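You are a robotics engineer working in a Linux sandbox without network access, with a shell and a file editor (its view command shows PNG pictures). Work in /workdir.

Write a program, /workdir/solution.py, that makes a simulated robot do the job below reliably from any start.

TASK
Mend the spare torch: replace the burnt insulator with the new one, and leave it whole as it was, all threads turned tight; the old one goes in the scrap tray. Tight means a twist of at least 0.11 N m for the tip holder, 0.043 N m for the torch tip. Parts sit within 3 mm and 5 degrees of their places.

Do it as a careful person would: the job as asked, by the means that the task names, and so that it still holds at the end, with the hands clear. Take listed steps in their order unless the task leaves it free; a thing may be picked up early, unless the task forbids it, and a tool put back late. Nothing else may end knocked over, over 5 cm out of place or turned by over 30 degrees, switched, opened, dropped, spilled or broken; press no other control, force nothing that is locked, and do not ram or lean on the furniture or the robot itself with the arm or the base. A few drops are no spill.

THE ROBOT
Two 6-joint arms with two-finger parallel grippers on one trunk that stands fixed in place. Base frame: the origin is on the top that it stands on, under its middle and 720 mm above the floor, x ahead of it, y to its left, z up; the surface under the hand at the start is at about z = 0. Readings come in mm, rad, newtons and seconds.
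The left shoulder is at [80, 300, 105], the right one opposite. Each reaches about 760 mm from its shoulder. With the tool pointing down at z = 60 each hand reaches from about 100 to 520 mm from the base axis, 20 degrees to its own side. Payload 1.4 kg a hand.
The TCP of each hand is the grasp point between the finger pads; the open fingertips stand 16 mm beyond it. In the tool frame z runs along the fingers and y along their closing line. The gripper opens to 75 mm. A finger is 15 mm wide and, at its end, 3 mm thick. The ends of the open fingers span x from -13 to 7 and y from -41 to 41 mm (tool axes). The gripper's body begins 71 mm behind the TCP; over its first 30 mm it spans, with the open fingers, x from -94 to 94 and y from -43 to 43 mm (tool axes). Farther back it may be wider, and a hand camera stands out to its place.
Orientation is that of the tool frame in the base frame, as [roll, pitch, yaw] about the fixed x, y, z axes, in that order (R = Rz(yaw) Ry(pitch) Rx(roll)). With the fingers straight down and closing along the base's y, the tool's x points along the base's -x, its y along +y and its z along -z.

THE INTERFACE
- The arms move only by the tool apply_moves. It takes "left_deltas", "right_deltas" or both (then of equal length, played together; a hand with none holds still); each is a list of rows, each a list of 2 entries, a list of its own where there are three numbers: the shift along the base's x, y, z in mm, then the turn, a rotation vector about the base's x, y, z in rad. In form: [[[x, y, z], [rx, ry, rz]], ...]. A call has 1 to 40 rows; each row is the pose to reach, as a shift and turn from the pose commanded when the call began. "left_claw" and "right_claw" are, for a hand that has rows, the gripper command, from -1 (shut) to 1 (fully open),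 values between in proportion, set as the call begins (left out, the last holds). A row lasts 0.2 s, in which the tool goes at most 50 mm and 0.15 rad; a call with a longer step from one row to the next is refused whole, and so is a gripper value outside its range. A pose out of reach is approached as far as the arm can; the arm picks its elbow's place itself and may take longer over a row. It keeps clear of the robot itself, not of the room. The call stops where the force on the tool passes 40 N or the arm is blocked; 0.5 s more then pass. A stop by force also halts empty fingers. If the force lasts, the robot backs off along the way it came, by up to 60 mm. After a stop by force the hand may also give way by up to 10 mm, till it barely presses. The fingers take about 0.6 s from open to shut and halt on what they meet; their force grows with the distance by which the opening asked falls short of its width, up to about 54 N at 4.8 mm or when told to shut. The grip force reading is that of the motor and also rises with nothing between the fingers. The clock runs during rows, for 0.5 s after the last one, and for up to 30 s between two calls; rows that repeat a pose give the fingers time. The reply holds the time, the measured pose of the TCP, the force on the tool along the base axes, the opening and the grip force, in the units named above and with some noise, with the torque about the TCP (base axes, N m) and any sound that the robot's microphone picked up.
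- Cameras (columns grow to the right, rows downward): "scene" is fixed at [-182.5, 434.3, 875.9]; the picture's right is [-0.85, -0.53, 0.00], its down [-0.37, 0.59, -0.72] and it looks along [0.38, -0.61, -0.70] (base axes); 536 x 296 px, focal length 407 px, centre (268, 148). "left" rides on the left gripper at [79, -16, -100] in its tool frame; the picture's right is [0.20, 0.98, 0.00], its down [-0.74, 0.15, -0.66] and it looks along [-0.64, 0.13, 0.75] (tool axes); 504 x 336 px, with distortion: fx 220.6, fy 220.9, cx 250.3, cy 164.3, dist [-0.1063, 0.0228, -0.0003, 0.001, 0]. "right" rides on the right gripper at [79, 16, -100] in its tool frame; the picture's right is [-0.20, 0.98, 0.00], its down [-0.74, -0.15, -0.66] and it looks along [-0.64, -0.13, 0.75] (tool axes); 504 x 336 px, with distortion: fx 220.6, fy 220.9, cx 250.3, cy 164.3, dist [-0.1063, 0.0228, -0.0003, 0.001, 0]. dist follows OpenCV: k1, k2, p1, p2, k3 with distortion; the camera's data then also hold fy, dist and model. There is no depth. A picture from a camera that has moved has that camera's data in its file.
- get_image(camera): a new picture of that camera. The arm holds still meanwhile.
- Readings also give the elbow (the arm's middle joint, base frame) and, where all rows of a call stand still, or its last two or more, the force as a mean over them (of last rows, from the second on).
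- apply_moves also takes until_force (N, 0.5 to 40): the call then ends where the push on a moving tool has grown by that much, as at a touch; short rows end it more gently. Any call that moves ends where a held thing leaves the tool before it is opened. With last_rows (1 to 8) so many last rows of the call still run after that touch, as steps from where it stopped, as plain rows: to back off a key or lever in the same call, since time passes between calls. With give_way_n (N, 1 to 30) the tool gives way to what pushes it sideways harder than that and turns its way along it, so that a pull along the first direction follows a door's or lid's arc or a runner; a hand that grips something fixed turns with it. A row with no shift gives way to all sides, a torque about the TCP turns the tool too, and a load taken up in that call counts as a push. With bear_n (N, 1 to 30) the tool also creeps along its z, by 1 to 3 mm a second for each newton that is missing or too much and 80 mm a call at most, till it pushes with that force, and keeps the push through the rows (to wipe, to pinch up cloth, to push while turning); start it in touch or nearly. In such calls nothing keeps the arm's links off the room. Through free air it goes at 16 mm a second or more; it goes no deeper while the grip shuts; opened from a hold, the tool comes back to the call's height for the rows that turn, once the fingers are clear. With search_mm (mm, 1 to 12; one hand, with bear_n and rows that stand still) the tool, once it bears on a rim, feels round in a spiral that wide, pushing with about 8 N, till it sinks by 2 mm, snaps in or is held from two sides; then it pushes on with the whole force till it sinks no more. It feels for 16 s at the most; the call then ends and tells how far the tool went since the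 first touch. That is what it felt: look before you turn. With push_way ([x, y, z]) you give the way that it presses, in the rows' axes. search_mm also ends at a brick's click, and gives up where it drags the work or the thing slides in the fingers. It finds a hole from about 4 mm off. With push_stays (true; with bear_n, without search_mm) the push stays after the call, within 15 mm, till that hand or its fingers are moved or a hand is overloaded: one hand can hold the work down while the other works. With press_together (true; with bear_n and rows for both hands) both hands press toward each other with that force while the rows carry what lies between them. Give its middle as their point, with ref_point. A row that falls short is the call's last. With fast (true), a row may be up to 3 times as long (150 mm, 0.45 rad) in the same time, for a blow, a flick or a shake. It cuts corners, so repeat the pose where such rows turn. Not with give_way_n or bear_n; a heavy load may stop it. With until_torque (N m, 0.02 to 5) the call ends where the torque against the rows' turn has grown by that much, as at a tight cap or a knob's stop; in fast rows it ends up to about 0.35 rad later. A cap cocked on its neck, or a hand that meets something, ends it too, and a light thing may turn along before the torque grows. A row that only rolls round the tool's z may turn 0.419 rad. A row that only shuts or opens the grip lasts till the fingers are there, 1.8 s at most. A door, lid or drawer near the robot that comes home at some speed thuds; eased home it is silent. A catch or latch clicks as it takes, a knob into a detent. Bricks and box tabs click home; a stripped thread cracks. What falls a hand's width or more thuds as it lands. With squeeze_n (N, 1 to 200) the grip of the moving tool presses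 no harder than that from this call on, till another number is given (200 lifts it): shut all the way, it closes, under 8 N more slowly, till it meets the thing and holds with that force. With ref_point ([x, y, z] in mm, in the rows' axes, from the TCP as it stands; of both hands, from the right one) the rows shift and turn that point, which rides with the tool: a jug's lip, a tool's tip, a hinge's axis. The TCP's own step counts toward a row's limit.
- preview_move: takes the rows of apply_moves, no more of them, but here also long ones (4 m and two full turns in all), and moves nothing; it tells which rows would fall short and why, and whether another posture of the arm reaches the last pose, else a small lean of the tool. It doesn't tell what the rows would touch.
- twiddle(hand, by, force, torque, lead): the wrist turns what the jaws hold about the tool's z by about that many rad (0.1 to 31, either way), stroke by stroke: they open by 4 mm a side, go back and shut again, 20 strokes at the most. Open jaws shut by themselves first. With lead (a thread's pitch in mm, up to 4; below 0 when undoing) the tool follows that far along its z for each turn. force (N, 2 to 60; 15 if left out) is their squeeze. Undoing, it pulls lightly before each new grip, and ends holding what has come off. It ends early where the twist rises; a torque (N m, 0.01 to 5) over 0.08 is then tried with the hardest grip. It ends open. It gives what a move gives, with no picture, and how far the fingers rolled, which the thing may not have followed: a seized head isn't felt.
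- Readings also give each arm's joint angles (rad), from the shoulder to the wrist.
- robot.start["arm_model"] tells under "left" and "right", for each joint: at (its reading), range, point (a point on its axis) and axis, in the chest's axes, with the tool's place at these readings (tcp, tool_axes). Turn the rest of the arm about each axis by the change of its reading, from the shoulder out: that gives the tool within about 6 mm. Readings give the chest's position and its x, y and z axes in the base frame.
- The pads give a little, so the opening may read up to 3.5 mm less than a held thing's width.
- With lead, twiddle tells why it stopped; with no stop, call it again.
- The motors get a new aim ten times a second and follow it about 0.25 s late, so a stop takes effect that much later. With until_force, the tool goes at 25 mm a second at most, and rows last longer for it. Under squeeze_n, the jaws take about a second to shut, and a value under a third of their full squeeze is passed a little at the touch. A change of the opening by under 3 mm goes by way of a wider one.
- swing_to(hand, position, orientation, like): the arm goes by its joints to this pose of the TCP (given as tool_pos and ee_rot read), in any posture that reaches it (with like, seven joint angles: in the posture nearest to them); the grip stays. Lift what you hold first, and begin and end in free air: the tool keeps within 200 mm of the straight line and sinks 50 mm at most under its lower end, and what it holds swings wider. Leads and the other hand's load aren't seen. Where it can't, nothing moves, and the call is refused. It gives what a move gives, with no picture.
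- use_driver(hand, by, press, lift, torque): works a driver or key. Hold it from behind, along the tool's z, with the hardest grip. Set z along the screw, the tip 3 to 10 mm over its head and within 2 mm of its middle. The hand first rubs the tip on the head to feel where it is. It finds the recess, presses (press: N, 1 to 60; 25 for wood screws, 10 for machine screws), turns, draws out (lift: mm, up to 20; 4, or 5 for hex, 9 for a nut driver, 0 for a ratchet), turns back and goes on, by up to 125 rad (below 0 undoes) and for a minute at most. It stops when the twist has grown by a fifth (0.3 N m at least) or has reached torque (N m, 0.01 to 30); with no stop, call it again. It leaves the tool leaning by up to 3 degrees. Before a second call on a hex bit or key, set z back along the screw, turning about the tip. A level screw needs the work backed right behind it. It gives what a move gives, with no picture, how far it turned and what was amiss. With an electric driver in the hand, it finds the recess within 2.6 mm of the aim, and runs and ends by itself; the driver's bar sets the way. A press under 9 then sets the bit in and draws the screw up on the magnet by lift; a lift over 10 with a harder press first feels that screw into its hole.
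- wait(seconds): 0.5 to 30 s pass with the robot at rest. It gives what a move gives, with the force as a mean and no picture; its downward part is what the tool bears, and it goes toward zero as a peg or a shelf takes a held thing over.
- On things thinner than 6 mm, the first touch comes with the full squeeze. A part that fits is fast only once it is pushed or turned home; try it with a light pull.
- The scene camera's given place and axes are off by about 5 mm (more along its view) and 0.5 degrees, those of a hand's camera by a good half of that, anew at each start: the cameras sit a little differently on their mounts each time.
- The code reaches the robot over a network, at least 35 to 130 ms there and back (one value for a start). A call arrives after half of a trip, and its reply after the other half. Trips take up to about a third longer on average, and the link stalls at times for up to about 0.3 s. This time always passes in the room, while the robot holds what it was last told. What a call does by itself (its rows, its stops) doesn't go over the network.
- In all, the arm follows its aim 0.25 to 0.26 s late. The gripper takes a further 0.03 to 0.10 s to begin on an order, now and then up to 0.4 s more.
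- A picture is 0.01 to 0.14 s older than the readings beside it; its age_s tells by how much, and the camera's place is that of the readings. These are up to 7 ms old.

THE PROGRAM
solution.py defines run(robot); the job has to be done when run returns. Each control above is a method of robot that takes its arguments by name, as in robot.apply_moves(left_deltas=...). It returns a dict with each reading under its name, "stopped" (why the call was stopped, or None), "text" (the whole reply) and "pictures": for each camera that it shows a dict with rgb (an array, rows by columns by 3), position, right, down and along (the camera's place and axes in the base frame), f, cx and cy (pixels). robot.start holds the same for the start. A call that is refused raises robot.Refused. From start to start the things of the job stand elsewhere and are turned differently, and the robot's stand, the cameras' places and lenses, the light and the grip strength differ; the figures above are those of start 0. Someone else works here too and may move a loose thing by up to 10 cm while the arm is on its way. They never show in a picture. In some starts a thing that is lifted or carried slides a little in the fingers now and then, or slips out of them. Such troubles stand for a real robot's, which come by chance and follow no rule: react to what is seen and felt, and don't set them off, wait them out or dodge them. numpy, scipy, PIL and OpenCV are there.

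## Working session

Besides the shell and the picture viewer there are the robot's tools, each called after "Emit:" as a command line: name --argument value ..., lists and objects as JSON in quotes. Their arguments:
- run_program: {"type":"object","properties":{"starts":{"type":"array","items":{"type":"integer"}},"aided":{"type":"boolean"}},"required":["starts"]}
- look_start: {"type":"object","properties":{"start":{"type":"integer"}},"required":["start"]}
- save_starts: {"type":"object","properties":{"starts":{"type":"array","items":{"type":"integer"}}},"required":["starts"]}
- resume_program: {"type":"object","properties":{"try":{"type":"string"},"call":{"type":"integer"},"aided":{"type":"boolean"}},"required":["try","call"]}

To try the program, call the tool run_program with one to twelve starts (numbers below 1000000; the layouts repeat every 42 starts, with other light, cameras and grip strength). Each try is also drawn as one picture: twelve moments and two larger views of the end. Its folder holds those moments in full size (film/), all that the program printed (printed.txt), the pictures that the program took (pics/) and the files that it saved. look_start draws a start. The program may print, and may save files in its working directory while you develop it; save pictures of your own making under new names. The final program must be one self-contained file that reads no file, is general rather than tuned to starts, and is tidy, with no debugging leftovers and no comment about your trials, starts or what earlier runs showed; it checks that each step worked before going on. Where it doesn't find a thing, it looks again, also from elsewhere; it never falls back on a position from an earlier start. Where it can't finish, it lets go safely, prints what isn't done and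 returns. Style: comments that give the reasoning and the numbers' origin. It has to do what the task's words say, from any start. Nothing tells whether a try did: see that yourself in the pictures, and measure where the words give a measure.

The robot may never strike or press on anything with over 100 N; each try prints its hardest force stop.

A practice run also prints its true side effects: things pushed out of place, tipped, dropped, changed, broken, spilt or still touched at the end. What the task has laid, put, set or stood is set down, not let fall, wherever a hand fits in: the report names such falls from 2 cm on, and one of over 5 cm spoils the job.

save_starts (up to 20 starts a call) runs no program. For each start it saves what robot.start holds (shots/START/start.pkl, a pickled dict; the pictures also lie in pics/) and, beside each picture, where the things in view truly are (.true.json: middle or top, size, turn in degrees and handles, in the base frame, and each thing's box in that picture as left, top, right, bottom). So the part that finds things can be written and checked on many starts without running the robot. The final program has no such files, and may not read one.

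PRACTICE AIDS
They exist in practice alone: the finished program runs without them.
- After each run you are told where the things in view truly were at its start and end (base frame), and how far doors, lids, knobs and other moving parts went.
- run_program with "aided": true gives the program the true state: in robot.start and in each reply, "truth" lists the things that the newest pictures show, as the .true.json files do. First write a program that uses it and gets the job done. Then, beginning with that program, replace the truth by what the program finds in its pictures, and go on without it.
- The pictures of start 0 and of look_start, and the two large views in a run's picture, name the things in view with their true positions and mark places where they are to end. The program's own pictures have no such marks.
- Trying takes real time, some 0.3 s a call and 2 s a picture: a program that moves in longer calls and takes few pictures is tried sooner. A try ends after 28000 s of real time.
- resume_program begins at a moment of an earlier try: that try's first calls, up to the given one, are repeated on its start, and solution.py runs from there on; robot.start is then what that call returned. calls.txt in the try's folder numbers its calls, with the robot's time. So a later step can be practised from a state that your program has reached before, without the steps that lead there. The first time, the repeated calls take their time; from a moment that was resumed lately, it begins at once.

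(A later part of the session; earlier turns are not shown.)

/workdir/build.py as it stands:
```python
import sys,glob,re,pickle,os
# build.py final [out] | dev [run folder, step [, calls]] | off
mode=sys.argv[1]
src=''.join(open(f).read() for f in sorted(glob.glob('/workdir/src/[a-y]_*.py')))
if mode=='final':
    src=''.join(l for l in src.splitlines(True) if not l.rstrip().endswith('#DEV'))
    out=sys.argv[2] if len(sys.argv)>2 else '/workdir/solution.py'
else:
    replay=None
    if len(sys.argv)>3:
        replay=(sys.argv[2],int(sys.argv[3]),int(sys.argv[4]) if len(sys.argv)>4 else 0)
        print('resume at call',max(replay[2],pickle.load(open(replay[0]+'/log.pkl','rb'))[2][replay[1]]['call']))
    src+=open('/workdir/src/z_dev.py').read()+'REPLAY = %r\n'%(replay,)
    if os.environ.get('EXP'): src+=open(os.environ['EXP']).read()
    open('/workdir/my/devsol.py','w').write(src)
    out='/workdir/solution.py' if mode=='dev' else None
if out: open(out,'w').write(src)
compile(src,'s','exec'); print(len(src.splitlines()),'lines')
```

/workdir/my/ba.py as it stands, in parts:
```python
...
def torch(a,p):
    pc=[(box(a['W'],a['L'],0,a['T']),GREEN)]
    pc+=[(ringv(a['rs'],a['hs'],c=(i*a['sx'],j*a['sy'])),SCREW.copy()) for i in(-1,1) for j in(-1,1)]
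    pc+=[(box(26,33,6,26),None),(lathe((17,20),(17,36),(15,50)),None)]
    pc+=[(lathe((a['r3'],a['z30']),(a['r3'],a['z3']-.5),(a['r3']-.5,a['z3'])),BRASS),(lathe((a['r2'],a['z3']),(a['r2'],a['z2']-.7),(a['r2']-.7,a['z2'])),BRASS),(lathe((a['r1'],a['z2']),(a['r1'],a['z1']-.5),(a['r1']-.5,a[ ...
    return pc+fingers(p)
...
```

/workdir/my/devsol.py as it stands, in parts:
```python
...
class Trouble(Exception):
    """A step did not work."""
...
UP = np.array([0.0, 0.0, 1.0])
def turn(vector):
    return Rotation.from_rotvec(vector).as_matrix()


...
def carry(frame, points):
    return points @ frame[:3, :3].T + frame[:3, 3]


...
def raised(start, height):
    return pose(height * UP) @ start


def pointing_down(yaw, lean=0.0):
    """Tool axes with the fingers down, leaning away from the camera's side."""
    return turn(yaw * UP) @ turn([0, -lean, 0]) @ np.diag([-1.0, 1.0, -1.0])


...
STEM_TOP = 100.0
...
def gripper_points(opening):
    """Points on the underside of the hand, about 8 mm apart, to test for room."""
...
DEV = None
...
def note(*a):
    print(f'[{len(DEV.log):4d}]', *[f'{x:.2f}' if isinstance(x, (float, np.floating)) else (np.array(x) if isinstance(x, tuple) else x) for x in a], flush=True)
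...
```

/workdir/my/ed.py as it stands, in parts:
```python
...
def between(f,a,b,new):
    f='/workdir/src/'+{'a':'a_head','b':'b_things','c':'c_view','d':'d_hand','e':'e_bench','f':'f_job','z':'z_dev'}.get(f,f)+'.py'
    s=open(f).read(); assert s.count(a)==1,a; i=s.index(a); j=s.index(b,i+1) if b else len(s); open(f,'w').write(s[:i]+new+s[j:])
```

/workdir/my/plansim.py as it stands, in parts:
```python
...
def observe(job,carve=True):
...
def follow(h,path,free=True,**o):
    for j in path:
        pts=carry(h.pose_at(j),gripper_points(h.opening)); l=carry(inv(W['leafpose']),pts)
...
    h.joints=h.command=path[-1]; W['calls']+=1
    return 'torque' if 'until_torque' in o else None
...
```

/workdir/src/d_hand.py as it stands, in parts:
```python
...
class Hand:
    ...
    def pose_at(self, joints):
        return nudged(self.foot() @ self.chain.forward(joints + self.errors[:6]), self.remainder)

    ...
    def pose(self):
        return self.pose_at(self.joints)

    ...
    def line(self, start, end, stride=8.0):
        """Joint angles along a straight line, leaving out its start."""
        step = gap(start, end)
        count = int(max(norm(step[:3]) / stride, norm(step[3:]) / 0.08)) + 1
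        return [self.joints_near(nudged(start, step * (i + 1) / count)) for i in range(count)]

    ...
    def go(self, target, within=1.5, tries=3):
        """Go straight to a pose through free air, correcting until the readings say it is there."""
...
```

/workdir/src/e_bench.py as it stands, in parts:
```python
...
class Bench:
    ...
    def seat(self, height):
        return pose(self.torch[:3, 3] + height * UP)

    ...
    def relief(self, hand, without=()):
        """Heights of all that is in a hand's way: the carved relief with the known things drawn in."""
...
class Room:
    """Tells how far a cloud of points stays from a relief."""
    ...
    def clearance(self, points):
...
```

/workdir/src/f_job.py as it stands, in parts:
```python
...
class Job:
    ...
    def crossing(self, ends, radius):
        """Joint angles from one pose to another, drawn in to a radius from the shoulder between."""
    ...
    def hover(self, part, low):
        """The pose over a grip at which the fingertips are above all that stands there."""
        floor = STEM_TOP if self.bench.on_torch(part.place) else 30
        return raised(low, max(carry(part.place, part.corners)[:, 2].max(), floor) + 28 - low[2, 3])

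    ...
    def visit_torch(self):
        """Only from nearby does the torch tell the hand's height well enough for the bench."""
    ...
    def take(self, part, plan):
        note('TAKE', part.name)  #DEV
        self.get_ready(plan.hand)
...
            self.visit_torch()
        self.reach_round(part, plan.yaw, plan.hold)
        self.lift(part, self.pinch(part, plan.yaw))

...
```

```bash
cd /workdir; sed -n 501,1020p src/f_job.py
```

```text
        run = max(np.split(free, np.flatnonzero(np.diff(free) > 1.5 * YAW_STEP) + 1), key=len)
        sixths = min((len(run) - 1) * YAW_STEP // (np.pi / 3), 4)
        if sixths < 1:
            raise Trouble(f'there is no room to turn the {part.name}')
        note('stroke', sixths * 60, run.mean() - self.hand.bearing(place[:3, 3]))  #DEV
        return run.mean() - sixths * np.pi / 6, run.mean() + sixths * np.pi / 6

    def bare_spots(self, part, hands):
        """Points on the bench in easy reach of these hands and well away from all else, best first."""
        bench = self.bench
        relief = bench.relief(self.hand, without=[part])
        to_any, to_tall = (Bench.CELL * cv2.distanceTransform((relief <= height).astype(np.uint8),
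                                                              cv2.DIST_L2, 5) for height in (0, 35))
        to_parts = np.min([bench.distance(corners.mean(0)) for corners in bench.bodies(but=part)], 0)
        spacing = 120 if part is self.nozzle else 75    # the hand's body passes over the others
        score = (np.minimum(to_any, 50) + np.minimum(to_tall, 105) + np.minimum(to_parts, spacing)
                 - 0.15 * bench.distance(bench.torch[:3, 3]))
        score[(to_any < 30) | (bench.cells[..., 0] < 60)] = -np.inf     # behind, the trunk is between
        for hand in hands:      # nearer, the camera meets the arm; farther, the hand cannot rise
            radius = bench.distance(hand.shoulder)
            score -= 2 * np.maximum(radius - 330, 0)
            score[(radius < 205) | (radius > 420)] = -np.inf
        while score.max() > -np.inf:
            point = np.r_[bench.cells[np.unravel_index(score.argmax(), score.shape)], 0]
            score[bench.distance(point) < 30] = -np.inf
            yield point

    def park(self, takers=()):
        """Put the held part on the bench, so that these hands can take it again.

        Held across, it is stood upright if the hand can lean that far, else laid down ready for it.
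        """
        hand, part = self.hand, self.hand.part
        lay = not -0.5 < lean_of(hand.hold) < 1.12
        if not lay and lean_of(hand.hold) > 0.9:
            hand.hold, hand.first_hold = righted(part, hand.hold), None
        needs = [(hand, hand.hold)] + ([(hand, upending(part))] if lay else
                                       [(taker, holding(part, 0)) for taker in takers])
        rooms = {user: Room(self.bench.relief(user, [part])) for user, _ in needs}
        best = -np.inf, None
        for point in islice(self.bare_spots(part, rooms), 25):
            for place in ([laid(part, point, heading) for heading in np.arange(12) * np.pi / 6]
                          if lay else [pose(point)]):
                merit = min(max(self.yaws(user, part, hold, place, rooms[user]), default=[-np.inf])[0]
                            for user, hold in needs)
                if merit > best[0] + 2:
                    best = merit, place
            if best[0] > 9:
                break
        if best[1] is None:
            raise Trouble(f'there is no room to put the {part.name} down')
        note('park', part.name, best[1][:2, 3], best[0], lay)  #DEV
        self.set_down(best[1])

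    # Handling.

    def crossing(self, ends, radius):
        """Joint angles from one pose to another, drawn in to a radius from the shoulder between."""
        hand, corners = self.hand, list(ends)
        for end in ends[::-1]:
            outward = (end[:3, 3] - hand.shoulder) * [1, 1, 0]
            corners.insert(1, pose(-outward * max(1 - radius / norm(outward), 0)) @ end)
        corners = [hand.joints_near(corner) for corner in corners]
        path = corners[:1]
        for first, last in zip(corners, corners[1:]):
            count = int(np.ceil(np.abs(last - first).max() / 0.06))
            path += [first + (last - first) * (i + 1) / count for i in range(count)]
        return path

    def travel(self, target):
        """Go up, across and down to a pose, as low and as directly as there is room for."""
        hand = self.hand
        here, points = hand.pose, gripper_points(hand.opening)
        if hand.part:
            points = np.vstack([points, carry(hand.hold, hand.part.corners[::4])])
        # Keep over the tallest loose part everywhere, since someone may have moved it.
        room = Room(np.maximum(self.bench.relief(hand), self.nozzle.height))
        best = -np.inf, None, None
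        heights = np.r_[0, np.arange(min(here[2, 3], target[2, 3]) + 10, 235, 15)]
        for radius, height in product((np.inf, 400, 340, 280, 220, 160), heights):
            ends = [raised(end, max(height - end[2, 3], 0)) for end in (here, target)]
            try:
                across = self.crossing(ends, radius)
            except Trouble:
                continue
            # After a mishap the hand may start nearer to something than it ever would go.
            clear = [room.clearance(carry(hand.pose_at(joints), points)) for joints in across]
            rest = np.trim_zeros(clear, 'f')
            score = min(rest) - 3 * (len(clear) - len(rest)) if rest and min(rest) else -np.inf
            if score > best[0]:
                best = score, ends, across
            if score >= 9:
                break
        score, ends, across = best
        if score < -15:
            raise Trouble(f'the {hand.side} hand has no free way to {target[:3, 3].round()}')
        note('travel', target[:3, 3] - self.bench.torch[:3, 3], 'clear', score, 'at', ends[0][2, 3], ends[1][2, 3], len(across))  #DEV
        up = hand.line(here, ends[0], 20) + across[:1] * 2
        hand.follow(up + across + across[-1:] * 2 + hand.line(ends[1], target, 20))

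    def hover(self, part, low):
        """The pose over a grip at which the fingertips are above all that stands there."""
        floor = STEM_TOP if self.bench.on_torch(part.place) else 30
        return raised(low, max(carry(part.place, part.corners)[:, 2].max(), floor) + 28 - low[2, 3])

    def line_up(self, part, yaw, hold):
        """Bring the open fingers round a part, looking again until they are right."""
        hand = self.hand
        on_bench = not self.bench.on_torch(part.place)
        for attempt, slack in enumerate((1, 1, 1, 1.5, 2)):
            hand.go(tool_for(part.place, yaw, hold))
            view = self.observe()
            if on_bench:
                fit = self.near_place(view, part, 6)
                if not self.settle(part, fit, 0.5) and fit.count > 60 and fit.share < 0.35:
                    part.place = None       # where it was is in plain sight, and it is not there
                    break
            error = gap(hand.pose, tool_for(part.place, yaw, hold))
            note('  off by', error * [1, 1, 1, 57, 57, 57])  #DEV
            # A fingertip on the plate holds the hand up and aside; it slides off as the fingers shut.
            held_up = np.clip(-error[2], 0, 5) if attempt and on_bench else 0
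            if (norm(error[:2]) < 2 * slack + 0.6 * held_up and abs(error[2] + held_up) < 1.5 * slack
                    and norm(error[3:5]) < 0.02 * slack):
                return view
        raise Trouble(f'the fingers could not be set round the {part.name}')

    def reach_round(self, part, yaw, hold):
        """Go over a part, make sure that it is still there, and lower the open fingers round it."""
        hand, planned = self.hand, part.place
        hand.open_to(part.width + SPARE_OPENING)
        self.travel(self.hover(part, tool_for(planned, yaw, hold)))
        view = self.observe()
        if not self.bench.on_torch(planned):
            if not self.settle(part, self.near_place(view, part, 15), 0.45):
                part.place = None
            if part.place is None or norm(gap(planned, part.place)[:2]) > 10:
                raise Trouble(f'the {part.name} is not where it was')
        hand.go(self.hover(part, tool_for(part.place, yaw, hold)), within=3, tries=1)
        return self.line_up(part, yaw, hold)

    def pinch(self, part, yaw):
        """Shut the fingers on a part.  Returns its pose in the tool frame."""
        hand = self.hand
        hand.shut(part.squeeze)
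        hand.relax()
        note('  shut', hand.opening, hand.reply[hand.side + '_grasp_force'])  #DEV
        if not hand.grips(part):
            part.place = None
            raise Trouble(f'the fingers did not get hold of the {part.name}')
        # The pads centre the part between them.
        hold = inv(hand.pose) @ tool_for(part.place, yaw, np.eye(4))
        return pose(hold[:3, 3] * [1, 0, 1], pointing_down(0, lean_of(hold)).T)

    def lift(self, part, hold):
        """Raise a pinched part clear of where it stood."""
        hand = self.hand
        clear = part.place[2, 3] + self.rise(part, part.place) + 4
        hand.part, hand.hold, hand.first_hold, part.place = part, hold, hold, None
        hand.follow(hand.line(hand.pose, raised(hand.pose, clear - self.foot()[2]), 5))
        self.check_hold(self.observe())

    def foot(self):
        """Where the foot of the held part is."""
        return (self.hand.pose @ self.hand.hold)[:3, 3]

    def get_ready(self, hand):
        """Change to a hand, and have it learn from the torch where it truly is."""
        self.use(hand)
        if not hand.sightings and not any(self.sweep(lookouts) for lookouts in self.SWEEPS):
            raise Trouble(f'the {hand.side} camera does not show the torch')

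    def visit_torch(self):
        """Only from nearby does the torch tell the hand's height well enough for the bench."""
        hand, bench = self.hand, self.bench
        bearing = hand.bearing(bench.torch[:3, 3])
        for short in 120, 40:
            place = bench.seat(STEM_TOP + 40)[:3, 3] - turn(bearing * UP) @ [short, 0, 0]
            self.travel(pose(place, pointing_down(bearing)))
            view = self.observe()
        return view

    def take(self, part, plan):
        note('TAKE', part.name)  #DEV
        self.get_ready(plan.hand)
        if self.hand.nearest_sighting > NEARBY and not self.bench.on_torch(part.place):
            self.visit_torch()
        self.reach_round(part, plan.yaw, plan.hold)
        self.lift(part, self.pinch(part, plan.yaw))

    def shift(self, part, takers):
        """Move a part to a better spot on the bench.  Returns whether there was a way to."""
        fallen = lying(part.place)
        plan = self.plan(part, self.hands, lying_holds(part) if fallen else upright_holds(part))
        if plan:
            self.take(part, plan)
            self.park(() if fallen else takers)
        return plan is not None

    def fetch(self, part, hands, goals=(), leans=LEANS):
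        """Take a part, held so that it can be put at the goals.

        One that lies, or stands where no hold serves both ends, is first moved to a better spot.
        If it cannot be got at, its neighbours are.
        """
        def distance(other):
            return norm(other.place[:2, 3] - part.place[:2, 3])

        takers = [self.nearest_hand(self.bench.torch)]
        for _ in range(6):
            plan = not lying(part.place) and self.plan(part, hands, upright_holds(part, leans), goals)
            if plan:
                return self.take(part, plan)
            neighbours = [other for other in self.bench.parts if other not in (part, self.burnt)
                          and not self.bench.on_torch(other.place) and distance(other) < 140]
            if not (self.shift(part, [self.nearest_hand(goal) for goal in goals]) or any(
                    self.shift(other, takers) for other in sorted(neighbours, key=distance))):
                break
        raise Trouble(f'neither hand has a way to move the {part.name}')

    def bring(self, place, yaw=None):
        """Carry the held part to just over a place.  Returns the hand's yaw and a picture there."""
        hand, part = self.hand, self.hand.part
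        if yaw is None:
            yaws = self.yaws(hand, part, hand.hold, place, self.room(hand, part, place))
            if not yaws:
                raise Trouble(f'the {hand.side} hand has no way to put the {part.name} down')
            yaw = max(yaws)[1]
        self.travel(tool_for(raised(place, self.rise(part, place) + 8), yaw, hand.hold))
        view = self.observe()
        self.check_hold(view)
        return yaw, view

    def lower(self, place, yaw):
        """Aim the held part 5 mm below a place: the touch is certain, and the arm presses 4 N.

        Returns the height that its foot got to.
        """
        hand = self.hand
        hand.follow(hand.line(hand.pose, tool_for(raised(place, -5), yaw, hand.hold), 2.5),
                    free=False)
        note('  lowered', self.foot() - place[:3, 3], hand.reply[hand.side + '_contact_force'], hand.reply[hand.side + '_moment'])  #DEV
        if not hand.grips(hand.part):
            raise Trouble(f'the {hand.part.name} slipped out of the fingers')
        return self.foot()[2] + SAG

    def let_go(self, part):
        """Open the fingers and raise them over the part."""
        hand = self.hand
        hand.relax()
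        hand.part = None
        hand.open_to(part.width + SPARE_OPENING)
        hand.go(self.hover(part, hand.pose), tries=1)

    def set_down(self, place, yaw=None):
        """Put the held part at a place; with a yaw, it has been brought there already."""
        hand, part = self.hand, self.hand.part
        note('SET DOWN', part.name)  #DEV
        if yaw is None:
            yaw, _ = self.bring(place)
        for deeper in 0, 4, 8:      # until the bench holds the part up
            height = self.lower(raised(place, -deeper), yaw) - place[2, 3]
            if height + deeper > -1.8:
                break
        if height > 7:
            self.bench.block(place[:3, 3])
            raise Trouble(f'something is in the way of setting the {part.name} down')
        part.place = pose(self.foot() + SAG * UP, place[:3, :3])    # here touch knows best
        upended = hand.first_hold is None
        self.let_go(part)
        if upended or not self.settle(part, self.near_place(self.observe(), part, 6), 0.5):
            if not self.inspect(part, middle_of(part, part.place)):
                part.place = None
                raise Trouble(f'the {part.name} is not where it was set down')

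    def centre(self, height, yaw):
        """Hold the part over the torch's axis, looking again until it is within 1.5 mm of it."""
        hand, place = self.hand, self.bench.seat(height)
        for _ in range(4):
            hand.go(tool_for(place, yaw, hand.hold), within=1.2, tries=2)
            self.check_hold(self.observe())
            note('  off by', gap(hand.pose, tool_for(place, yaw, hand.hold)) * [1, 1, 1, 57, 57, 57])  #DEV
            if norm(self.foot()[:2] - place[:2, 3]) < 1.5:
                break

    def rock(self, place, yaw, tilt):
        """Roll the held part twice round its foot, like a settling coin, bearing on it lightly.

        The parts fit to 0.3 mm, finer than the arm can aim.  Tilted, a part dips over the edge that
        it rests on, and that edge draws it to the middle.
        """
        hand, rows = self.hand, np.arange(1, 25)
        tilts = tilt * np.minimum(np.minimum(rows, 24 - rows) / 3, 1)
        upright = spin(yaw) @ inv(hand.hold)
        hand.follow([hand.joints_near(pose(place[:3, 3], turn(tilt * turn(angle * UP)[:, 0])) @ upright)
                     for tilt, angle in zip(tilts, rows * np.pi / 6)], free=False)

    def pass_rim(self, rim, seat, yaw):
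        """Get the held part's foot past an edge of the torch."""
        hand, bench, inside = self.hand, self.bench, max(rim - 8, seat)
        for attempt in range(8):
            if attempt % 2:
                self.rock(bench.seat(rim - 6), yaw, hand.part.rims[rim])
            else:
                self.centre(rim + 4, yaw)
            if self.lower(bench.seat(max(rim - 5, seat)), yaw) < (rim + inside) / 2:
                return
        raise Trouble(f'the {hand.part.name} does not go onto the torch')

    def put_on(self, seat, yaw=None):
        """Slip the held part over the torch and lower it to a height.  Returns the height reached."""
        part, place = self.hand.part, self.bench.seat(seat)
        note('PUT ON', part.name)  #DEV
        yaw, _ = self.bring(place, yaw)
        top = seat + self.rise(part, place)
        if top > max(part.rims) + 5:
            self.centre(top, yaw)
        for rim in part.rims:
            self.pass_rim(rim, seat, yaw)
        return self.lower(place, yaw)

    def arc(self, angle, climb=0.0, step=0.11):
        """Joint angles that turn the hand about the torch's axis."""
        axis, here, count = self.bench.seat(0), self.hand.pose, int(abs(angle) / step) + 1
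        return [self.hand.joints_near(raised(axis @ spin(angle * i / count) @ inv(axis) @ here,
                                             climb * i / count)) for i in range(1, count + 1)]

    def wind_back(self, part, yaw):
        """Let go of a part on the torch, turn the hand to a yaw and line it up there."""
        hand = self.hand
        hand.relax()
        hand.open_to(part.width + SPARE_OPENING)
        bearing = hand.bearing(self.bench.torch[:3, 3])
        hand.follow(self.arc(yaw - bearing - wrapped(yaw_of(hand.pose) - bearing)))
        return self.line_up(part, yaw, holding(part, 0))

    def unscrew(self):
        """Turn the tip holder stroke by stroke, until a light pull takes it off its stud."""
        hand, part = self.hand, self.holder
        first, last = self.stroke(part)
        lead = PITCH * (last - first) / (2 * np.pi)
        view = self.reach_round(part, first, holding(part, 0))
        for _ in range(int(2 * (THREAD_START - part.seat) / lead)):
            part.place = self.bench.seat(self.height_on_torch(view, part))
            hold, before = self.pinch(part, first), hand.pose[2, 3]
            # Aiming 2 mm high pulls with 2 N as it turns; the 6 mm after that are the test.
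            path = self.arc(last - first, lead + 2)
            end = hand.pose_at(path[-1])
            hand.follow(path + hand.line(end, raised(end, 6), 3), free=False)
            note('  turned', hand.opening, hand.reply[hand.side + '_moment'], hand.reply[hand.side + '_contact_force'], 'rose', hand.pose[2, 3] - before)  #DEV
            if hand.pose[2, 3] - before > lead + 4.5:
                return self.lift(part, hold)
            view = self.wind_back(part, first)
        raise Trouble('the tip holder does not come off')

    def twist(self, part, angle, torque, step):
        """Turn a pinched part clockwise, bearing on it lightly.  Returns whether it took the torque."""
        hand = self.hand
        path = self.arc(-angle, -PITCH * angle / (2 * np.pi) - 3, step)
        before = hand.pose  #DEV
        stopped = hand.follow(path, free=False, until_torque=torque)
        note('  twisted', gap(before, hand.pose) * [1, 1, 1, 57, 57, 57], hand.opening, hand.reply[hand.side + '_moment'], hand.reply[hand.side + '_contact_force'], stopped)  #DEV
        return stopped is not None

    # The steps.  Each can be begun again after a mishap.

    def lay_aside(self, part):
        hand = self.nearest_hand(self.bench.torch)
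        if self.bench.on_torch(part.place):
            self.get_ready(hand)
            if part is self.holder:
                self.unscrew()
            else:
                self.fetch(part, [hand])
            self.park()

    def scrap(self):
        bench = self.bench
        if bench.tray is None:
            self.find_tray()
        self.fetch(self.burnt, self.hands, [raised(bench.tray, TRAY_FLOOR)])
        for _ in range(3):
            planned = bench.tray
            yaw, view = self.bring(raised(planned, TRAY_FLOOR))
            if not self.spot_tray(view):
                break
            if norm(gap(planned, bench.tray)[:2]) < 12:
                return self.set_down(raised(planned, TRAY_FLOOR), yaw)
        bench.tray = None
        raise Trouble('the scrap tray is not where it was')

    def leave_seated(self, part):
        """Let go of a part on the torch, and see that it is at the height of its seat."""
        part.place = self.bench.seat(part.seat)
        self.let_go(part)
        height = self.height_on_torch(self.observe(), part)
        if height > part.seat + 2.5:
            part.place = self.bench.seat(height)
            raise Trouble(f'the {part.name} stands {height - part.seat:.0f} mm off its seat')

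    def fit_ring(self, part):
        self.fetch(part, self.hands, [self.bench.seat(part.seat)])
        if self.put_on(part.seat) > part.seat + 4:
            raise Trouble(f'the {part.name} does not go down to its seat')
        self.leave_seated(part)

    def fit_holder(self):
        part, bench = self.holder, self.bench
        hand = self.nearest_hand(bench.torch)
        if bench.on_torch(part.place) and part.place[2, 3] < THREAD_START + 2:
            self.get_ready(hand)
            first, last = self.stroke(part)
            self.reach_round(part, last, holding(part, 0))
            self.pinch(part, last)
        else:
            self.fetch(part, [hand], [bench.seat(THREAD_START)], leans=[0])
            first, last = self.stroke(part)
            self.put_on(THREAD_START, last)
            part.place, hand.part = bench.seat(THREAD_START), None
            hand.relax()
        for _ in range(int(2 * (THREAD_START - part.seat) / PITCH * 2 * np.pi / (last - first))):
            stopped = self.twist(part, last - first, 0.25, 0.11)
            part.place = bench.seat(self.height_on_torch(self.wind_back(part, last), part))
            self.pinch(part, last)
            if stopped and part.place[2, 3] < part.seat + 1 and self.twist(part, 0.5, 0.25, 0.03):
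                return self.leave_seated(part)
        raise Trouble('the tip holder does not turn tight')

    def try_tip(self):
        part = self.tip
        part.place = self.bench.seat(part.seat)
        first, last = self.stroke(part)
        yaw = (first + last) / 2 + np.pi / 6
        self.reach_round(part, yaw, holding(part, 0))
        for _ in range(12):
            self.pinch(part, yaw)
            if self.twist(part, np.pi / 3, 0.1, 0.03):
                return self.let_go(part)
            self.wind_back(part, yaw)
        raise Trouble('the torch tip does not turn tight')

    def fit_nozzle(self):
        part, bench = self.nozzle, self.bench
        self.fetch(part, [self.nearest_hand(bench.torch)], [bench.seat(part.seat)])
        hand = self.hand
        self.put_on(part.seat)
        for force in 14, 5, 5:
            hand.press(force)
            note('  pressed', self.foot() - bench.torch[:3, 3], hand.reply[hand.side + '_contact_force'], hand.reply[hand.side + '_moment'])  #DEV
            if 'snap' in hand.reply['text']:
                return self.leave_seated(part)
        raise Trouble('the nozzle does not snap on')

    def steps(self):
        return [('finding the things', self.survey),
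                ('taking the nozzle off', lambda: self.lay_aside(self.nozzle)),
                ('taking the tip holder off', lambda: self.lay_aside(self.holder)),
                ('taking the gas diffuser off', lambda: self.lay_aside(self.diffuser)),
                ('scrapping the burnt insulator', self.scrap),
                ('fitting the new insulator', lambda: self.fit_ring(self.new)),
                ('fitting the gas diffuser', lambda: self.fit_ring(self.diffuser)),
                ('screwing the tip holder tight', self.fit_holder),
                ('making sure that the tip is tight', self.try_tip),
                ('fitting the nozzle', self.fit_nozzle),
                ('clearing the hands', self.stow)]

    def empty_hand(self):
        """After a mishap: put down what the hand still holds, or open it, and get it clear."""
        hand, part, bench = self.hand, self.hand.part, self.bench
        hand.relax()
        if part and hand.grips(part):
            return self.park()
        hand.part = None
        hand.open_to(hand.ajar)
        if part and norm(self.foot()[:2] - bench.torch[:2, 3]) < 12:
            return self.seek_on_torch(part)
        hand.go(raised(hand.pose, max(110 - hand.pose[2, 3], 0)), tries=1)

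    def recover(self):
        """Get back to where a step can begin: the hand empty, and the place of each part known."""
        self.mishaps.append(self.hand.pose)
        self.empty_hand()
        if self.bench.torch is not None:
            lost = [part for part in self.bench.parts if part.place is None]
            for part in lost:
                self.find(part)
            if not lost:
                next(self.look_round())

    def give_up(self):
        for action in self.empty_hand, self.empty_hand, self.stow:
            try:
                action()
            except Trouble as trouble:
                print(f'Trouble in letting go: {trouble}.')


def run(robot):
    job = Job(robot)
    steps = job.steps()
    first = resume(job)  #DEV
    for index, (name, step) in enumerate(steps):
        if index < first: continue  #DEV
        checkpoint(job, index, name)  #DEV
        for attempt in range(ATTEMPTS):
            try:
                if attempt:
                    job.recover()
                step()
                break
            except Trouble as trouble:
                print(f'Trouble in {name}: {trouble}.')
        else:
            job.give_up()
            print('Not done:', ', '.join(name for name, _ in steps[index:]))
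            return
    print('The torch is mended.')
```

```bash
cd /workdir; cat src/z_dev.py; cat my/plansim.py; cat my/pr.sh my/ed.py; ls exp runs
```

```text
# ---- development harness
import pickle, traceback, os, json, copy, time
np.set_printoptions(linewidth=200, precision=2, suppress=True)
DEV = None
_print = print
def print(*a, **k):
    if DEV is not None and getattr(DEV, '_r', None):
        with open('notes.txt', 'a') as f: _print(*a, file=f)
        if not str(a[0]).startswith(('Trouble', 'Not done', 'The torch', 'Traceback')) and 'heard: thud' not in str(a) and 'SLID' not in str(a): return
    _print(*a, **k)
def note(*a):
    print(f'[{len(DEV.log):4d}]', *[f'{x:.2f}' if isinstance(x, (float, np.floating)) else (np.array(x) if isinstance(x, tuple) else x) for x in a], flush=True)
def extra(r):
    return [l for l in r['text'].split('\n') if not l.startswith(('left_', 'right_', 'chest', 'clock', 'truth')) and 'allow a turn' not in l]
def pack(r):
    r = dict(r)
    if r.get('pictures'):
        r['pictures'] = {k: {**p, 'rgb': cv2.imencode('.png', np.asarray(p['rgb']))[1]} for k, p in r['pictures'].items()}
    return r
def unpack(r):
    r = dict(r)
    if r.get('pictures'):
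        r['pictures'] = {k: {**p, 'rgb': cv2.imdecode(p['rgb'], 1)} for k, p in r['pictures'].items()}
    return r
class EndOfLog(BaseException): pass
def checkpoint(job, index, name):
    note('STEP', index, name, 'cpu', time.process_time())
    parts = list(job.bench.parts)
    hands = [{k: (parts.index(v) if isinstance(v, Part) else v) for k, v in h.__dict__.items() if k not in ('robot', 'chain', 'reply')} for h in job.hands]
    DEV.states[index] = copy.deepcopy(dict(call=len(DEV.log), hands=hands, hand=job.hands.index(job.hand), parts=[{k: getattr(p, k) for k in ('place',)} for p in parts],
        bench={k: v for k, v in job.bench.__dict__.items() if k not in ('parts', 'cells')}))
def resume(job):
    if DEV.step is None: return 0
    s = copy.deepcopy(DEV.states[DEV.step])
    for h, d in zip(job.hands, s['hands']):
        h.__dict__.update(d); h.__dict__.pop('lag', 0); h.part = None if h.part is None else job.bench.parts[h.part]
    job.hand = job.hands[s['hand']]
    for p, d in zip(job.bench.parts, s['parts']): p.__dict__.update(d)
    job.bench.__dict__.update(s['bench'])
    return DEV.step
class Dev:
    """replay = (folder, step, calls): state from that step's checkpoint, logged replies up to that call, then the robot"""
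    def __init__(s, robot, replay=None):
        s._r = robot; s.log = []; s.old = []; s.states = {}; s.step = None
        s.Refused = robot.Refused if robot else type('Refused', (Exception,), {})
        if replay:
            start, old, s.states = pickle.load(open(f'/workdir/{replay[0]}/log.pkl', 'rb'))
            s.step = replay[1]; first = s.states[s.step]['call']
            s.start, s.old, s.log = unpack(start), old[:max(replay[2], first)], old[:first]
        else: s.start = robot.start
    def __getattr__(s, n):
        def g(**k):
            if len(s.log) < len(s.old):
                name, _, r = s.old[len(s.log)]
                if name != n: raise EndOfLog(f'replay differs at {len(s.log)}: {name} / {n}')
                r = unpack(r)
            elif s._r is None: raise EndOfLog('end of log')
            else: r = getattr(s._r, n)(**k)
            s.log.append((n, k, pack(r)))
            if n == 'get_image' and r.get('truth'):
                print('         truth', '; '.join(f"{t['name']} {t['centre']}" + (f" tilt {t['tilt']}" if t.get('tilt') else '') for t in r['truth'] if 'centre' in t and t['name'] not in ('leaflet',)))
            if 'heard' in r.get('text', ''): print(f'[{len(s.log):4d}]', [l for l in extra(r) if 'heard' in l])
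            return r
        return g
_run = run
def run(robot, replay=None):
    global DEV
    DEV = Dev(robot, replay or REPLAY)
    try: _run(DEV)
    except EndOfLog as e: print(e)
    except Exception: print(traceback.format_exc())
    finally:
        if robot: pickle.dump((pack(DEV.start), DEV.log, DEV.states), open('log.pkl', 'wb'))
"""kinematic dry run with stubbed vision: plansim.py [-m] starts..."""
import sys,io,contextlib,json,glob,pickle,time; sys.path.insert(0,'/workdir/my')
import devsol
from devsol import *
class D: log=[]; states={}; step=None
devsol.DEV=D
devsol.checkpoint=lambda *a: note('STEP',*a[1:])
def truth(s):
    T={}
    for f in glob.glob(f'/workdir/shots/{s}/pics/*.true.json'):
        d=json.load(open(f))
        for t in (d if isinstance(d,list) else d.get('things',d)): T[t['name']]=t
    return T
W={}
def P(t,z=0): return pose([*t['centre'][:2],z])@spin(np.radians(t['yaw']))
def dense(b):
    b=b[::max(1,len(b)//16)]; t=np.linspace(0,1,25)[:,None,None,None]; return (b[:,None]*t+b[None]*(1-t)).reshape(-1,3)
class FV(View):
    def __init__(s,hand,job):
        s.tool,s.mount,s.opening,s.focus=hand.pose,hand.mount,hand.opening,220.; s.anchored=True
        s.valid=np.zeros((400,600),bool); s.valid[20:380,25:575]=True
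        B=[W['leaf'],carry(W['tray'],TRAY[0][0]),W['block'],*[lathe(t) for t in TRUNK],*[carry(W['torch'],c) for c,_ in TORCH_BASE],carry(W['torch'],STEM)]
        B+=[carry(W[p.name],p.corners) for p in job.bench.parts if W.get(p.name) is not None]
        B+=[lathe((45,0),(45,200))+h.shoulder for h in job.hands if h is not hand]+[box(100,35,0,3)+h.shoulder for h in job.hands]
        cam=inv(s.camera); B=[b for b in B if (carry(cam,b)[:,2]>5).any()]
        B=[dense(b) if (carry(cam,b)[:,2]<=5).any() else b for b in B]; B=[b[carry(cam,b)[:,2]>5] for b in B]; B=[b for b in B if len(b)]
        s.bench=s.open_sight(B+job.hidden(s)); s.B=B
        yy,xx=np.mgrid[:400:4,:600:4]; g=s.on_level(np.c_[xx.ravel(),yy.ravel()].astype(float),0)
        s.bench&=((g[:,0]>-130)&(g[:,0]<650)&(abs(g[:,1])<620)).reshape(100,150).repeat(4,0).repeat(4,1)
    def sees(s,p,but):
        if carry(inv(s.camera),p)[2]<20: return False
        uv=s.project(p)
        if not(35<uv[0]<565 and 30<uv[1]<370): return False
        B=[b for b in s.B if norm(b.mean(0)[:2]-p[:2])>but and norm(b.mean(0)-s.camera[:3,3])<norm(p-s.camera[:3,3])+30]
        return bool(s.sample(s.open_sight(B+s.fingers()),uv))
def observe(job,carve=True):
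    h,b=job.hand,job.bench; v=FV(h,job)
    if v.sees(W['torch'][:3,3],70):
        if b.torch is None:
            b.torch=W['torch']
            for p in job.nozzle,job.holder,job.diffuser,job.burnt: p.place=b.seat(p.seat)
        h.sighted(h.pose,norm(v.camera[:3,3]-b.torch[:3,3]))
    if carve: b.carve(v)
    return v
def spot_tray(job,v):
    if v.sees(W['tray'][:3,3],10):
        job.bench.tray=W['tray']; job.bench.forget(carry(W['tray'],TRAY[0][0])); return True
    return False
def near_place(job,v,part,reach):
    w=W[part.name]
    return Fit(w,1.,100) if w is not None and lying(w)==lying(part.place) and norm(w[:2,3]-part.place[:2,3])<reach+2 else Fit(part.place,0.,100)
def spot(job,v,part,postures=None):
    w=W[part.name]
    return [Fit(w,1.,100)] if w is not None and v.sees(middle_of(part,w),5 if part is not job.nozzle else 30) else []
def follow(h,path,free=True,**o):
    for j in path:
        pts=carry(h.pose_at(j),gripper_points(h.opening)); l=carry(inv(W['leafpose']),pts)
        if ((abs(l[:,0])<210)&(abs(l[:,1])<96)&(l[:,2]<265*(1-abs(l[:,1])/200))).any(): W['hit']=W.get('hit',0)+1; note('HIT')
    h.joints=h.command=path[-1]; W['calls']+=1
    return 'torque' if 'until_torque' in o else None
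def send(h,c,**o): W['calls']+=1; h.reply={**h.reply,'text':'snap'}
Hand.follow,Hand.send=follow,send
Hand.open_to=lambda h,o: setattr(h,'opening',o)
Hand.grips=lambda h,p: p.name=='torch tip' or (W[p.name] is None if h.part or W[p.name] is None else norm(middle_of(p,W[p.name])-h.pose[:3,3])<45)
Job.observe,Job.spot_tray,Job.near_place,Job.spot=observe,spot_tray,near_place,spot
Job.check_hold=lambda *a: None
Job.calibrate_camera=lambda j: True
Job.height_on_torch=lambda j,v,p: p.seat
Job.fit_on_torch=lambda *a: NO_FIT
_lift,_let,_pinch,_lower=Job.lift,Job.let_go,Job.pinch,Job.lower
def lift(j,p,hold):
    W[p.name]=None; W['used'].append(f"{p.name.split()[0]}:{j.hand.side[0]}{lean_of(hold):.1f}"); _lift(j,p,hold)
def let(j,p): W[p.name]=p.place; _let(j,p)
def pinch(j,p,y): j.hand.opening=p.width; return _pinch(j,p,y)
def lower(j,place,yaw): _lower(j,place,yaw); j.hand.follow([j.hand.joints_near(tool_for(raised(place,-SAG),yaw,j.hand.hold))]); return place[2,3]
Job.lift,Job.let_go,Job.pinch,Job.lower=lift,let,pinch,lower
_bring=Job.bring
def bring(j,place,yaw=None):
    p=j.hand.part; rng=W['rng']
    if W['drop']==p.name:
        W['drop']=None; a=j.foot().copy()
        for _ in range(200):
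            pt=(a+(place[:3,3]-a)*rng.uniform(.2,.9)+rng.normal(0,35,3))*[1,1,0]; pt[2]=j.bench.floor(pt)
            w=laid(p,pt,rng.uniform(0,6.28)) if p.height>20 or rng.random()<.7 else pose(pt)
            c=carry(w,p.corners); rel=j.bench.relief(j.hand); cells=np.rint((c[:,:2]-Bench.CORNER)/Bench.CELL).astype(int)
            if (rel[j.bench.footprint(c)]<=pt[2]+3).all(): break
        W[p.name]=w; W['used'].append(f'DROP{(middle_of(p,w)-W["torch"][:3,3]).round()}{"L" if lying(w) else "S"}')
        j.hand.follow([j.hand.joints_near(raised(pose((place[:3,3]-a)*[.4,.4,0])@j.hand.pose,max(135-j.hand.pose[2,3],0)))])
        raise Trouble('(dropped)')
    return _bring(j,place,yaw)
Job.bring=bring
def sim(s,quiet=True,new=None,tray=None,drop=None):
    T=truth(s); W.clear(); W.update(calls=0,used=[],drop=drop,rng=np.random.default_rng(s))
    t=T['torch nozzle']; W['torch']=pose([*t['centre'][:2],0]); W['tray']=P(T['scrap tray'])
    W['new insulator']=P(T['new insulator']) if 'new insulator' in T else pose(W['torch'][:3,3]+[-20,110,0])
    if new is not None: W['new insulator']=pose([*new,0])
    if tray is not None: W['tray']=pose([*tray,0])
    W['leafpose']=P(T['leaflet']); W['leaf']=carry(W['leafpose'],np.vstack([box(210,96,0,0),box(210,5,265,265)]))
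    W['block']=box(20,20,0,15)+W['torch'][:3,3]+[0,-140,0]
    for n,z in (('nozzle',50),('tip holder',92),('gas diffuser',74),('burnt insulator',62)): W[n]=raised(W['torch'],z)
    class R: start=pickle.load(open(f'/workdir/shots/{s}/start.pkl','rb')); Refused=KeyError
    out=io.StringIO(); t0=time.time()
    with contextlib.redirect_stdout(out):
        try: devsol._run(R)
        except Exception: print('Trouble CRASH',traceback.format_exc())
    L=out.getvalue().splitlines()
    if not quiet: print('\n'.join(l for l in L if '  go ' not in l))
    clear=[float(l.split('clear')[1].split()[0]) for l in L if 'travel' in l and 'clear' in l]
    print(s,L[-1][:60],'|',' '.join(W['used']),'| calls',W['calls'],'hit',W.get('hit',0),'minclear',min(clear,default=0),f'{time.time()-t0:.0f}s',flush=True)
    for l in L:
        if 'Trouble' in l and '(dropped)' not in l: print('    ',l)
if __name__=='__main__':
    A=[a for a in sys.argv[1:] if a[0]!='-']
    N=['nozzle','tip holder','gas diffuser','burnt insulator','new insulator']
    for s in A: sim(int(s)%42 if int(s)<42 else int(s),'-v' not in sys.argv,drop=N[int(s)%5] if '-d' in sys.argv else None)
#!/bin/bash
f=runs/$1/notes.txt; [ -f $f ] || f=runs/$1/printed.txt
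grep -vE "^ +truth|  seen|  go |plate\?" $f | sed 's/np.float64//g' | cut -c1-${2:-200}
def sub(f,a,b,n=1):
    f='/workdir/src/'+{'a':'a_head','b':'b_things','c':'c_view','d':'d_hand','e':'e_bench','f':'f_job','z':'z_dev'}.get(f,f)+'.py'
    s=open(f).read(); assert s.count(a)>=1,(f,a); assert n==0 or s.count(a)==1,('many',a); open(f,'w').write(s.replace(a,b))
def between(f,a,b,new):
    f='/workdir/src/'+{'a':'a_head','b':'b_things','c':'c_view','d':'d_hand','e':'e_bench','f':'f_job','z':'z_dev'}.get(f,f)+'.py'
    s=open(f).read(); assert s.count(a)==1,a; i=s.index(a); j=s.index(b,i+1) if b else len(s); open(f,'w').write(s[:i]+new+s[j:])
exp:
base.py
e1.py
e2.py
e3.py
e4.py
e5.py

runs:
002_start1
005_start1
006_start1
007_start1
008_start1
009_start1
010_start1
011_start2
012_start0
012_start12
012_start2
012_start20
012_start3
012_start5
012_start6
012_start9
013_start5
014_start5
015_start5
016_start5
017_start5
018_start5
019_start5
020_start0
020_start5
020_start9
021_start5
022_start5
023_start5
024_start5
025_start5
026_start1
026_start16
026_start39
026_start9
027_start43
027_start48
027_start49
027_start50
027_start64
028_start46
028_start48
028_start50
028_start51
```

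```bash
cd /workdir; cat > my/e1.py <<'EOF'
import sys; sys.path.insert(0,'/workdir/my')
from ed import *
between('f','    def travel(self, target):','    def hover(self','''    def route(self, target):
        """Joint angles up, across and down to a pose, as low and as directly as there is room for."""
        hand = self.hand
        here, points = hand.pose, gripper_points(hand.opening)
        if hand.part:
            points = np.vstack([points, carry(hand.hold, hand.part.corners[::4])])
        # Keep over the tallest loose part everywhere, since someone may have moved it.
        room = Room(np.maximum(self.bench.relief(hand), self.nozzle.height))
        best = -np.inf, None, None
        heights = np.r_[0, np.arange(min(here[2, 3], target[2, 3]) + 10, 235, 15)]
        for radius, height in product((np.inf, 400, 340, 280, 220, 160), heights):
            ends = [raised(end, max(height - end[2, 3], 0)) for end in (here, target)]
            try:
                across = self.crossing(ends, radius)
            except Trouble:
                continue
            # After a mishap the hand may start nearer to something than it ever would go.
            clear = [room.clearance(carry(hand.pose_at(joints), points)) for joints in across]
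            rest = np.trim_zeros(clear, 'f')
            score = min(rest) - 3 * (len(clear) - len(rest)) if rest and min(rest) else -np.inf
            if score > best[0]:
                best = score, ends, across
            if score >= 9:
                break
        score, ends, across = best
        if score < -15:
            return None
        note('travel', target[:3, 3] - self.bench.torch[:3, 3], 'clear', score, 'at', ends[0][2, 3], ends[1][2, 3], len(across))  #DEV
        up = hand.line(here, ends[0], 20) + across[:1] * 2
        return up + across + across[-1:] * 2 + hand.line(ends[1], target, 20)

    def travel(self, *targets):
        """Go to the first of these poses that there is a way to."""
        path = next(filter(None, map(self.route, targets)), None)
        if not path:
            raise Trouble(f'the {self.hand.side} hand has no free way to {targets[0][:3, 3].round()}')
        self.hand.follow(path)

''')
between('f','    def visit_torch(self):','    def take(self','''    def visit_torch(self):
        """Only from nearby does the torch tell the hand's height well enough for the bench."""
        bearing, over = self.hand.bearing(self.bench.torch[:3, 3]), self.bench.seat(STEM_TOP + 40)
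        stops = [pose(over[:3, 3] - turn(bearing * UP) @ [short, 0, 0], pointing_down(bearing))
                 for short in (120, 40, 0)]
        for first in 0, 1:
            self.travel(*stops[first:])
            view = self.observe()
        return view

''')
EOF
python my/e1.py && python build.py off && python my/plansim.py 9 22 40 39; python build.py dev runs/028_start51 7
```

```text
1873 lines
9 The torch is mended. | nozzle:r0.1 tip:r-0.0 gas:r0.0 burnt:r0.3 new:l0.6 gas:r0.0 tip:r0.0 nozzle:r0.1 | calls 153 hit 0 minclear 9.0 12s
22 The torch is mended. | nozzle:r0.2 tip:r-0.0 gas:r0.0 burnt:r0.3 new:l-0.0 gas:r0.0 tip:r0.0 nozzle:r0.1 | calls 146 hit 0 minclear 9.0 12s
40 The torch is mended. | nozzle:r0.1 tip:r-0.0 gas:r-0.0 burnt:r0.3 new:l0.6 gas:r0.0 tip:r0.0 nozzle:r0.1 | calls 168 hit 0 minclear 3.0 37s
     Trouble in fitting the new insulator: the left hand has no free way to [ 97.  64. 140.].
39 The torch is mended. | nozzle:r0.1 tip:r-0.0 gas:r0.0 burnt:r0.1 new:r0.5 gas:r0.0 tip:r0.0 nozzle:r0.1 | calls 130 hit 0 minclear 9.0 12s
resume at call 301
1873 lines
```

Emit:
run_program --starts '[51]' --aided true

```text
start 51: the program ran to its end; ended at 1407 s after 512 calls; force stops 0; side effects: none; picture: runs/029_start51/film.png
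truly, at the start (base frame, mm): new insulator middle [62.0, 88.0, 6.0], turned 68.0 degrees; torch nozzle middle [165.0, -5.0, 94.0], turned -90.0 degrees; scrap tray top [228.0, 171.0, 4.0], turned 80.0 degrees; leaflet middle [516.0, -127.0, 133.0], turned -85.0 degrees; scrap tray middle [228.0, 171.0, 14.0], turned 80.0 degrees
truly, at the end (base frame, mm): scrap tray top [228.0, 171.0, 4.0], turned 80.0 degrees; scrap tray middle [228.0, 171.0, 14.0], turned 80.0 degrees; leaflet middle [520.0, -128.0, 133.0], turned -84.0 degrees
Trouble in screwing the tip holder tight: the right hand was stopped (out of reach).
Trouble in screwing the tip holder tight: the nozzle is not where it was.
Trouble in screwing the tip holder tight: the left hand was stopped (out of reach).
Trouble in screwing the tip holder tight: the right hand was stopped (out of reach).
Trouble in screwing the tip holder tight: the tip holder is not where it was.
Trouble in screwing the tip holder tight: the tip holder was not found.
Trouble in screwing the tip holder tight: the tip holder was not found.
Not done: screwing the tip holder tight, making sure that the tip is tight, fitting the nozzle, clearing the hands
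```

Emit:
resume_program --try "runs/028_start51" --call 301 --aided true

```text
start 51: the program ran to its end; ended at 954 s after 182 calls; force stops 0; side effects: none; picture: runs/030_start51/film.png
truly, at the start (base frame, mm): new insulator middle [62.0, 88.0, 6.0], turned 68.0 degrees; torch nozzle middle [165.0, -5.0, 94.0], turned -90.0 degrees; scrap tray top [228.0, 171.0, 4.0], turned 80.0 degrees; leaflet middle [516.0, -127.0, 133.0], turned -85.0 degrees; scrap tray middle [228.0, 171.0, 14.0], turned 80.0 degrees
truly, at the end (base frame, mm): scrap tray top [228.0, 171.0, 4.0], turned 80.0 degrees; scrap tray middle [228.0, 171.0, 14.0], turned 80.0 degrees; leaflet middle [516.0, -127.0, 133.0], turned -85.0 degrees
The torch is mended.
```

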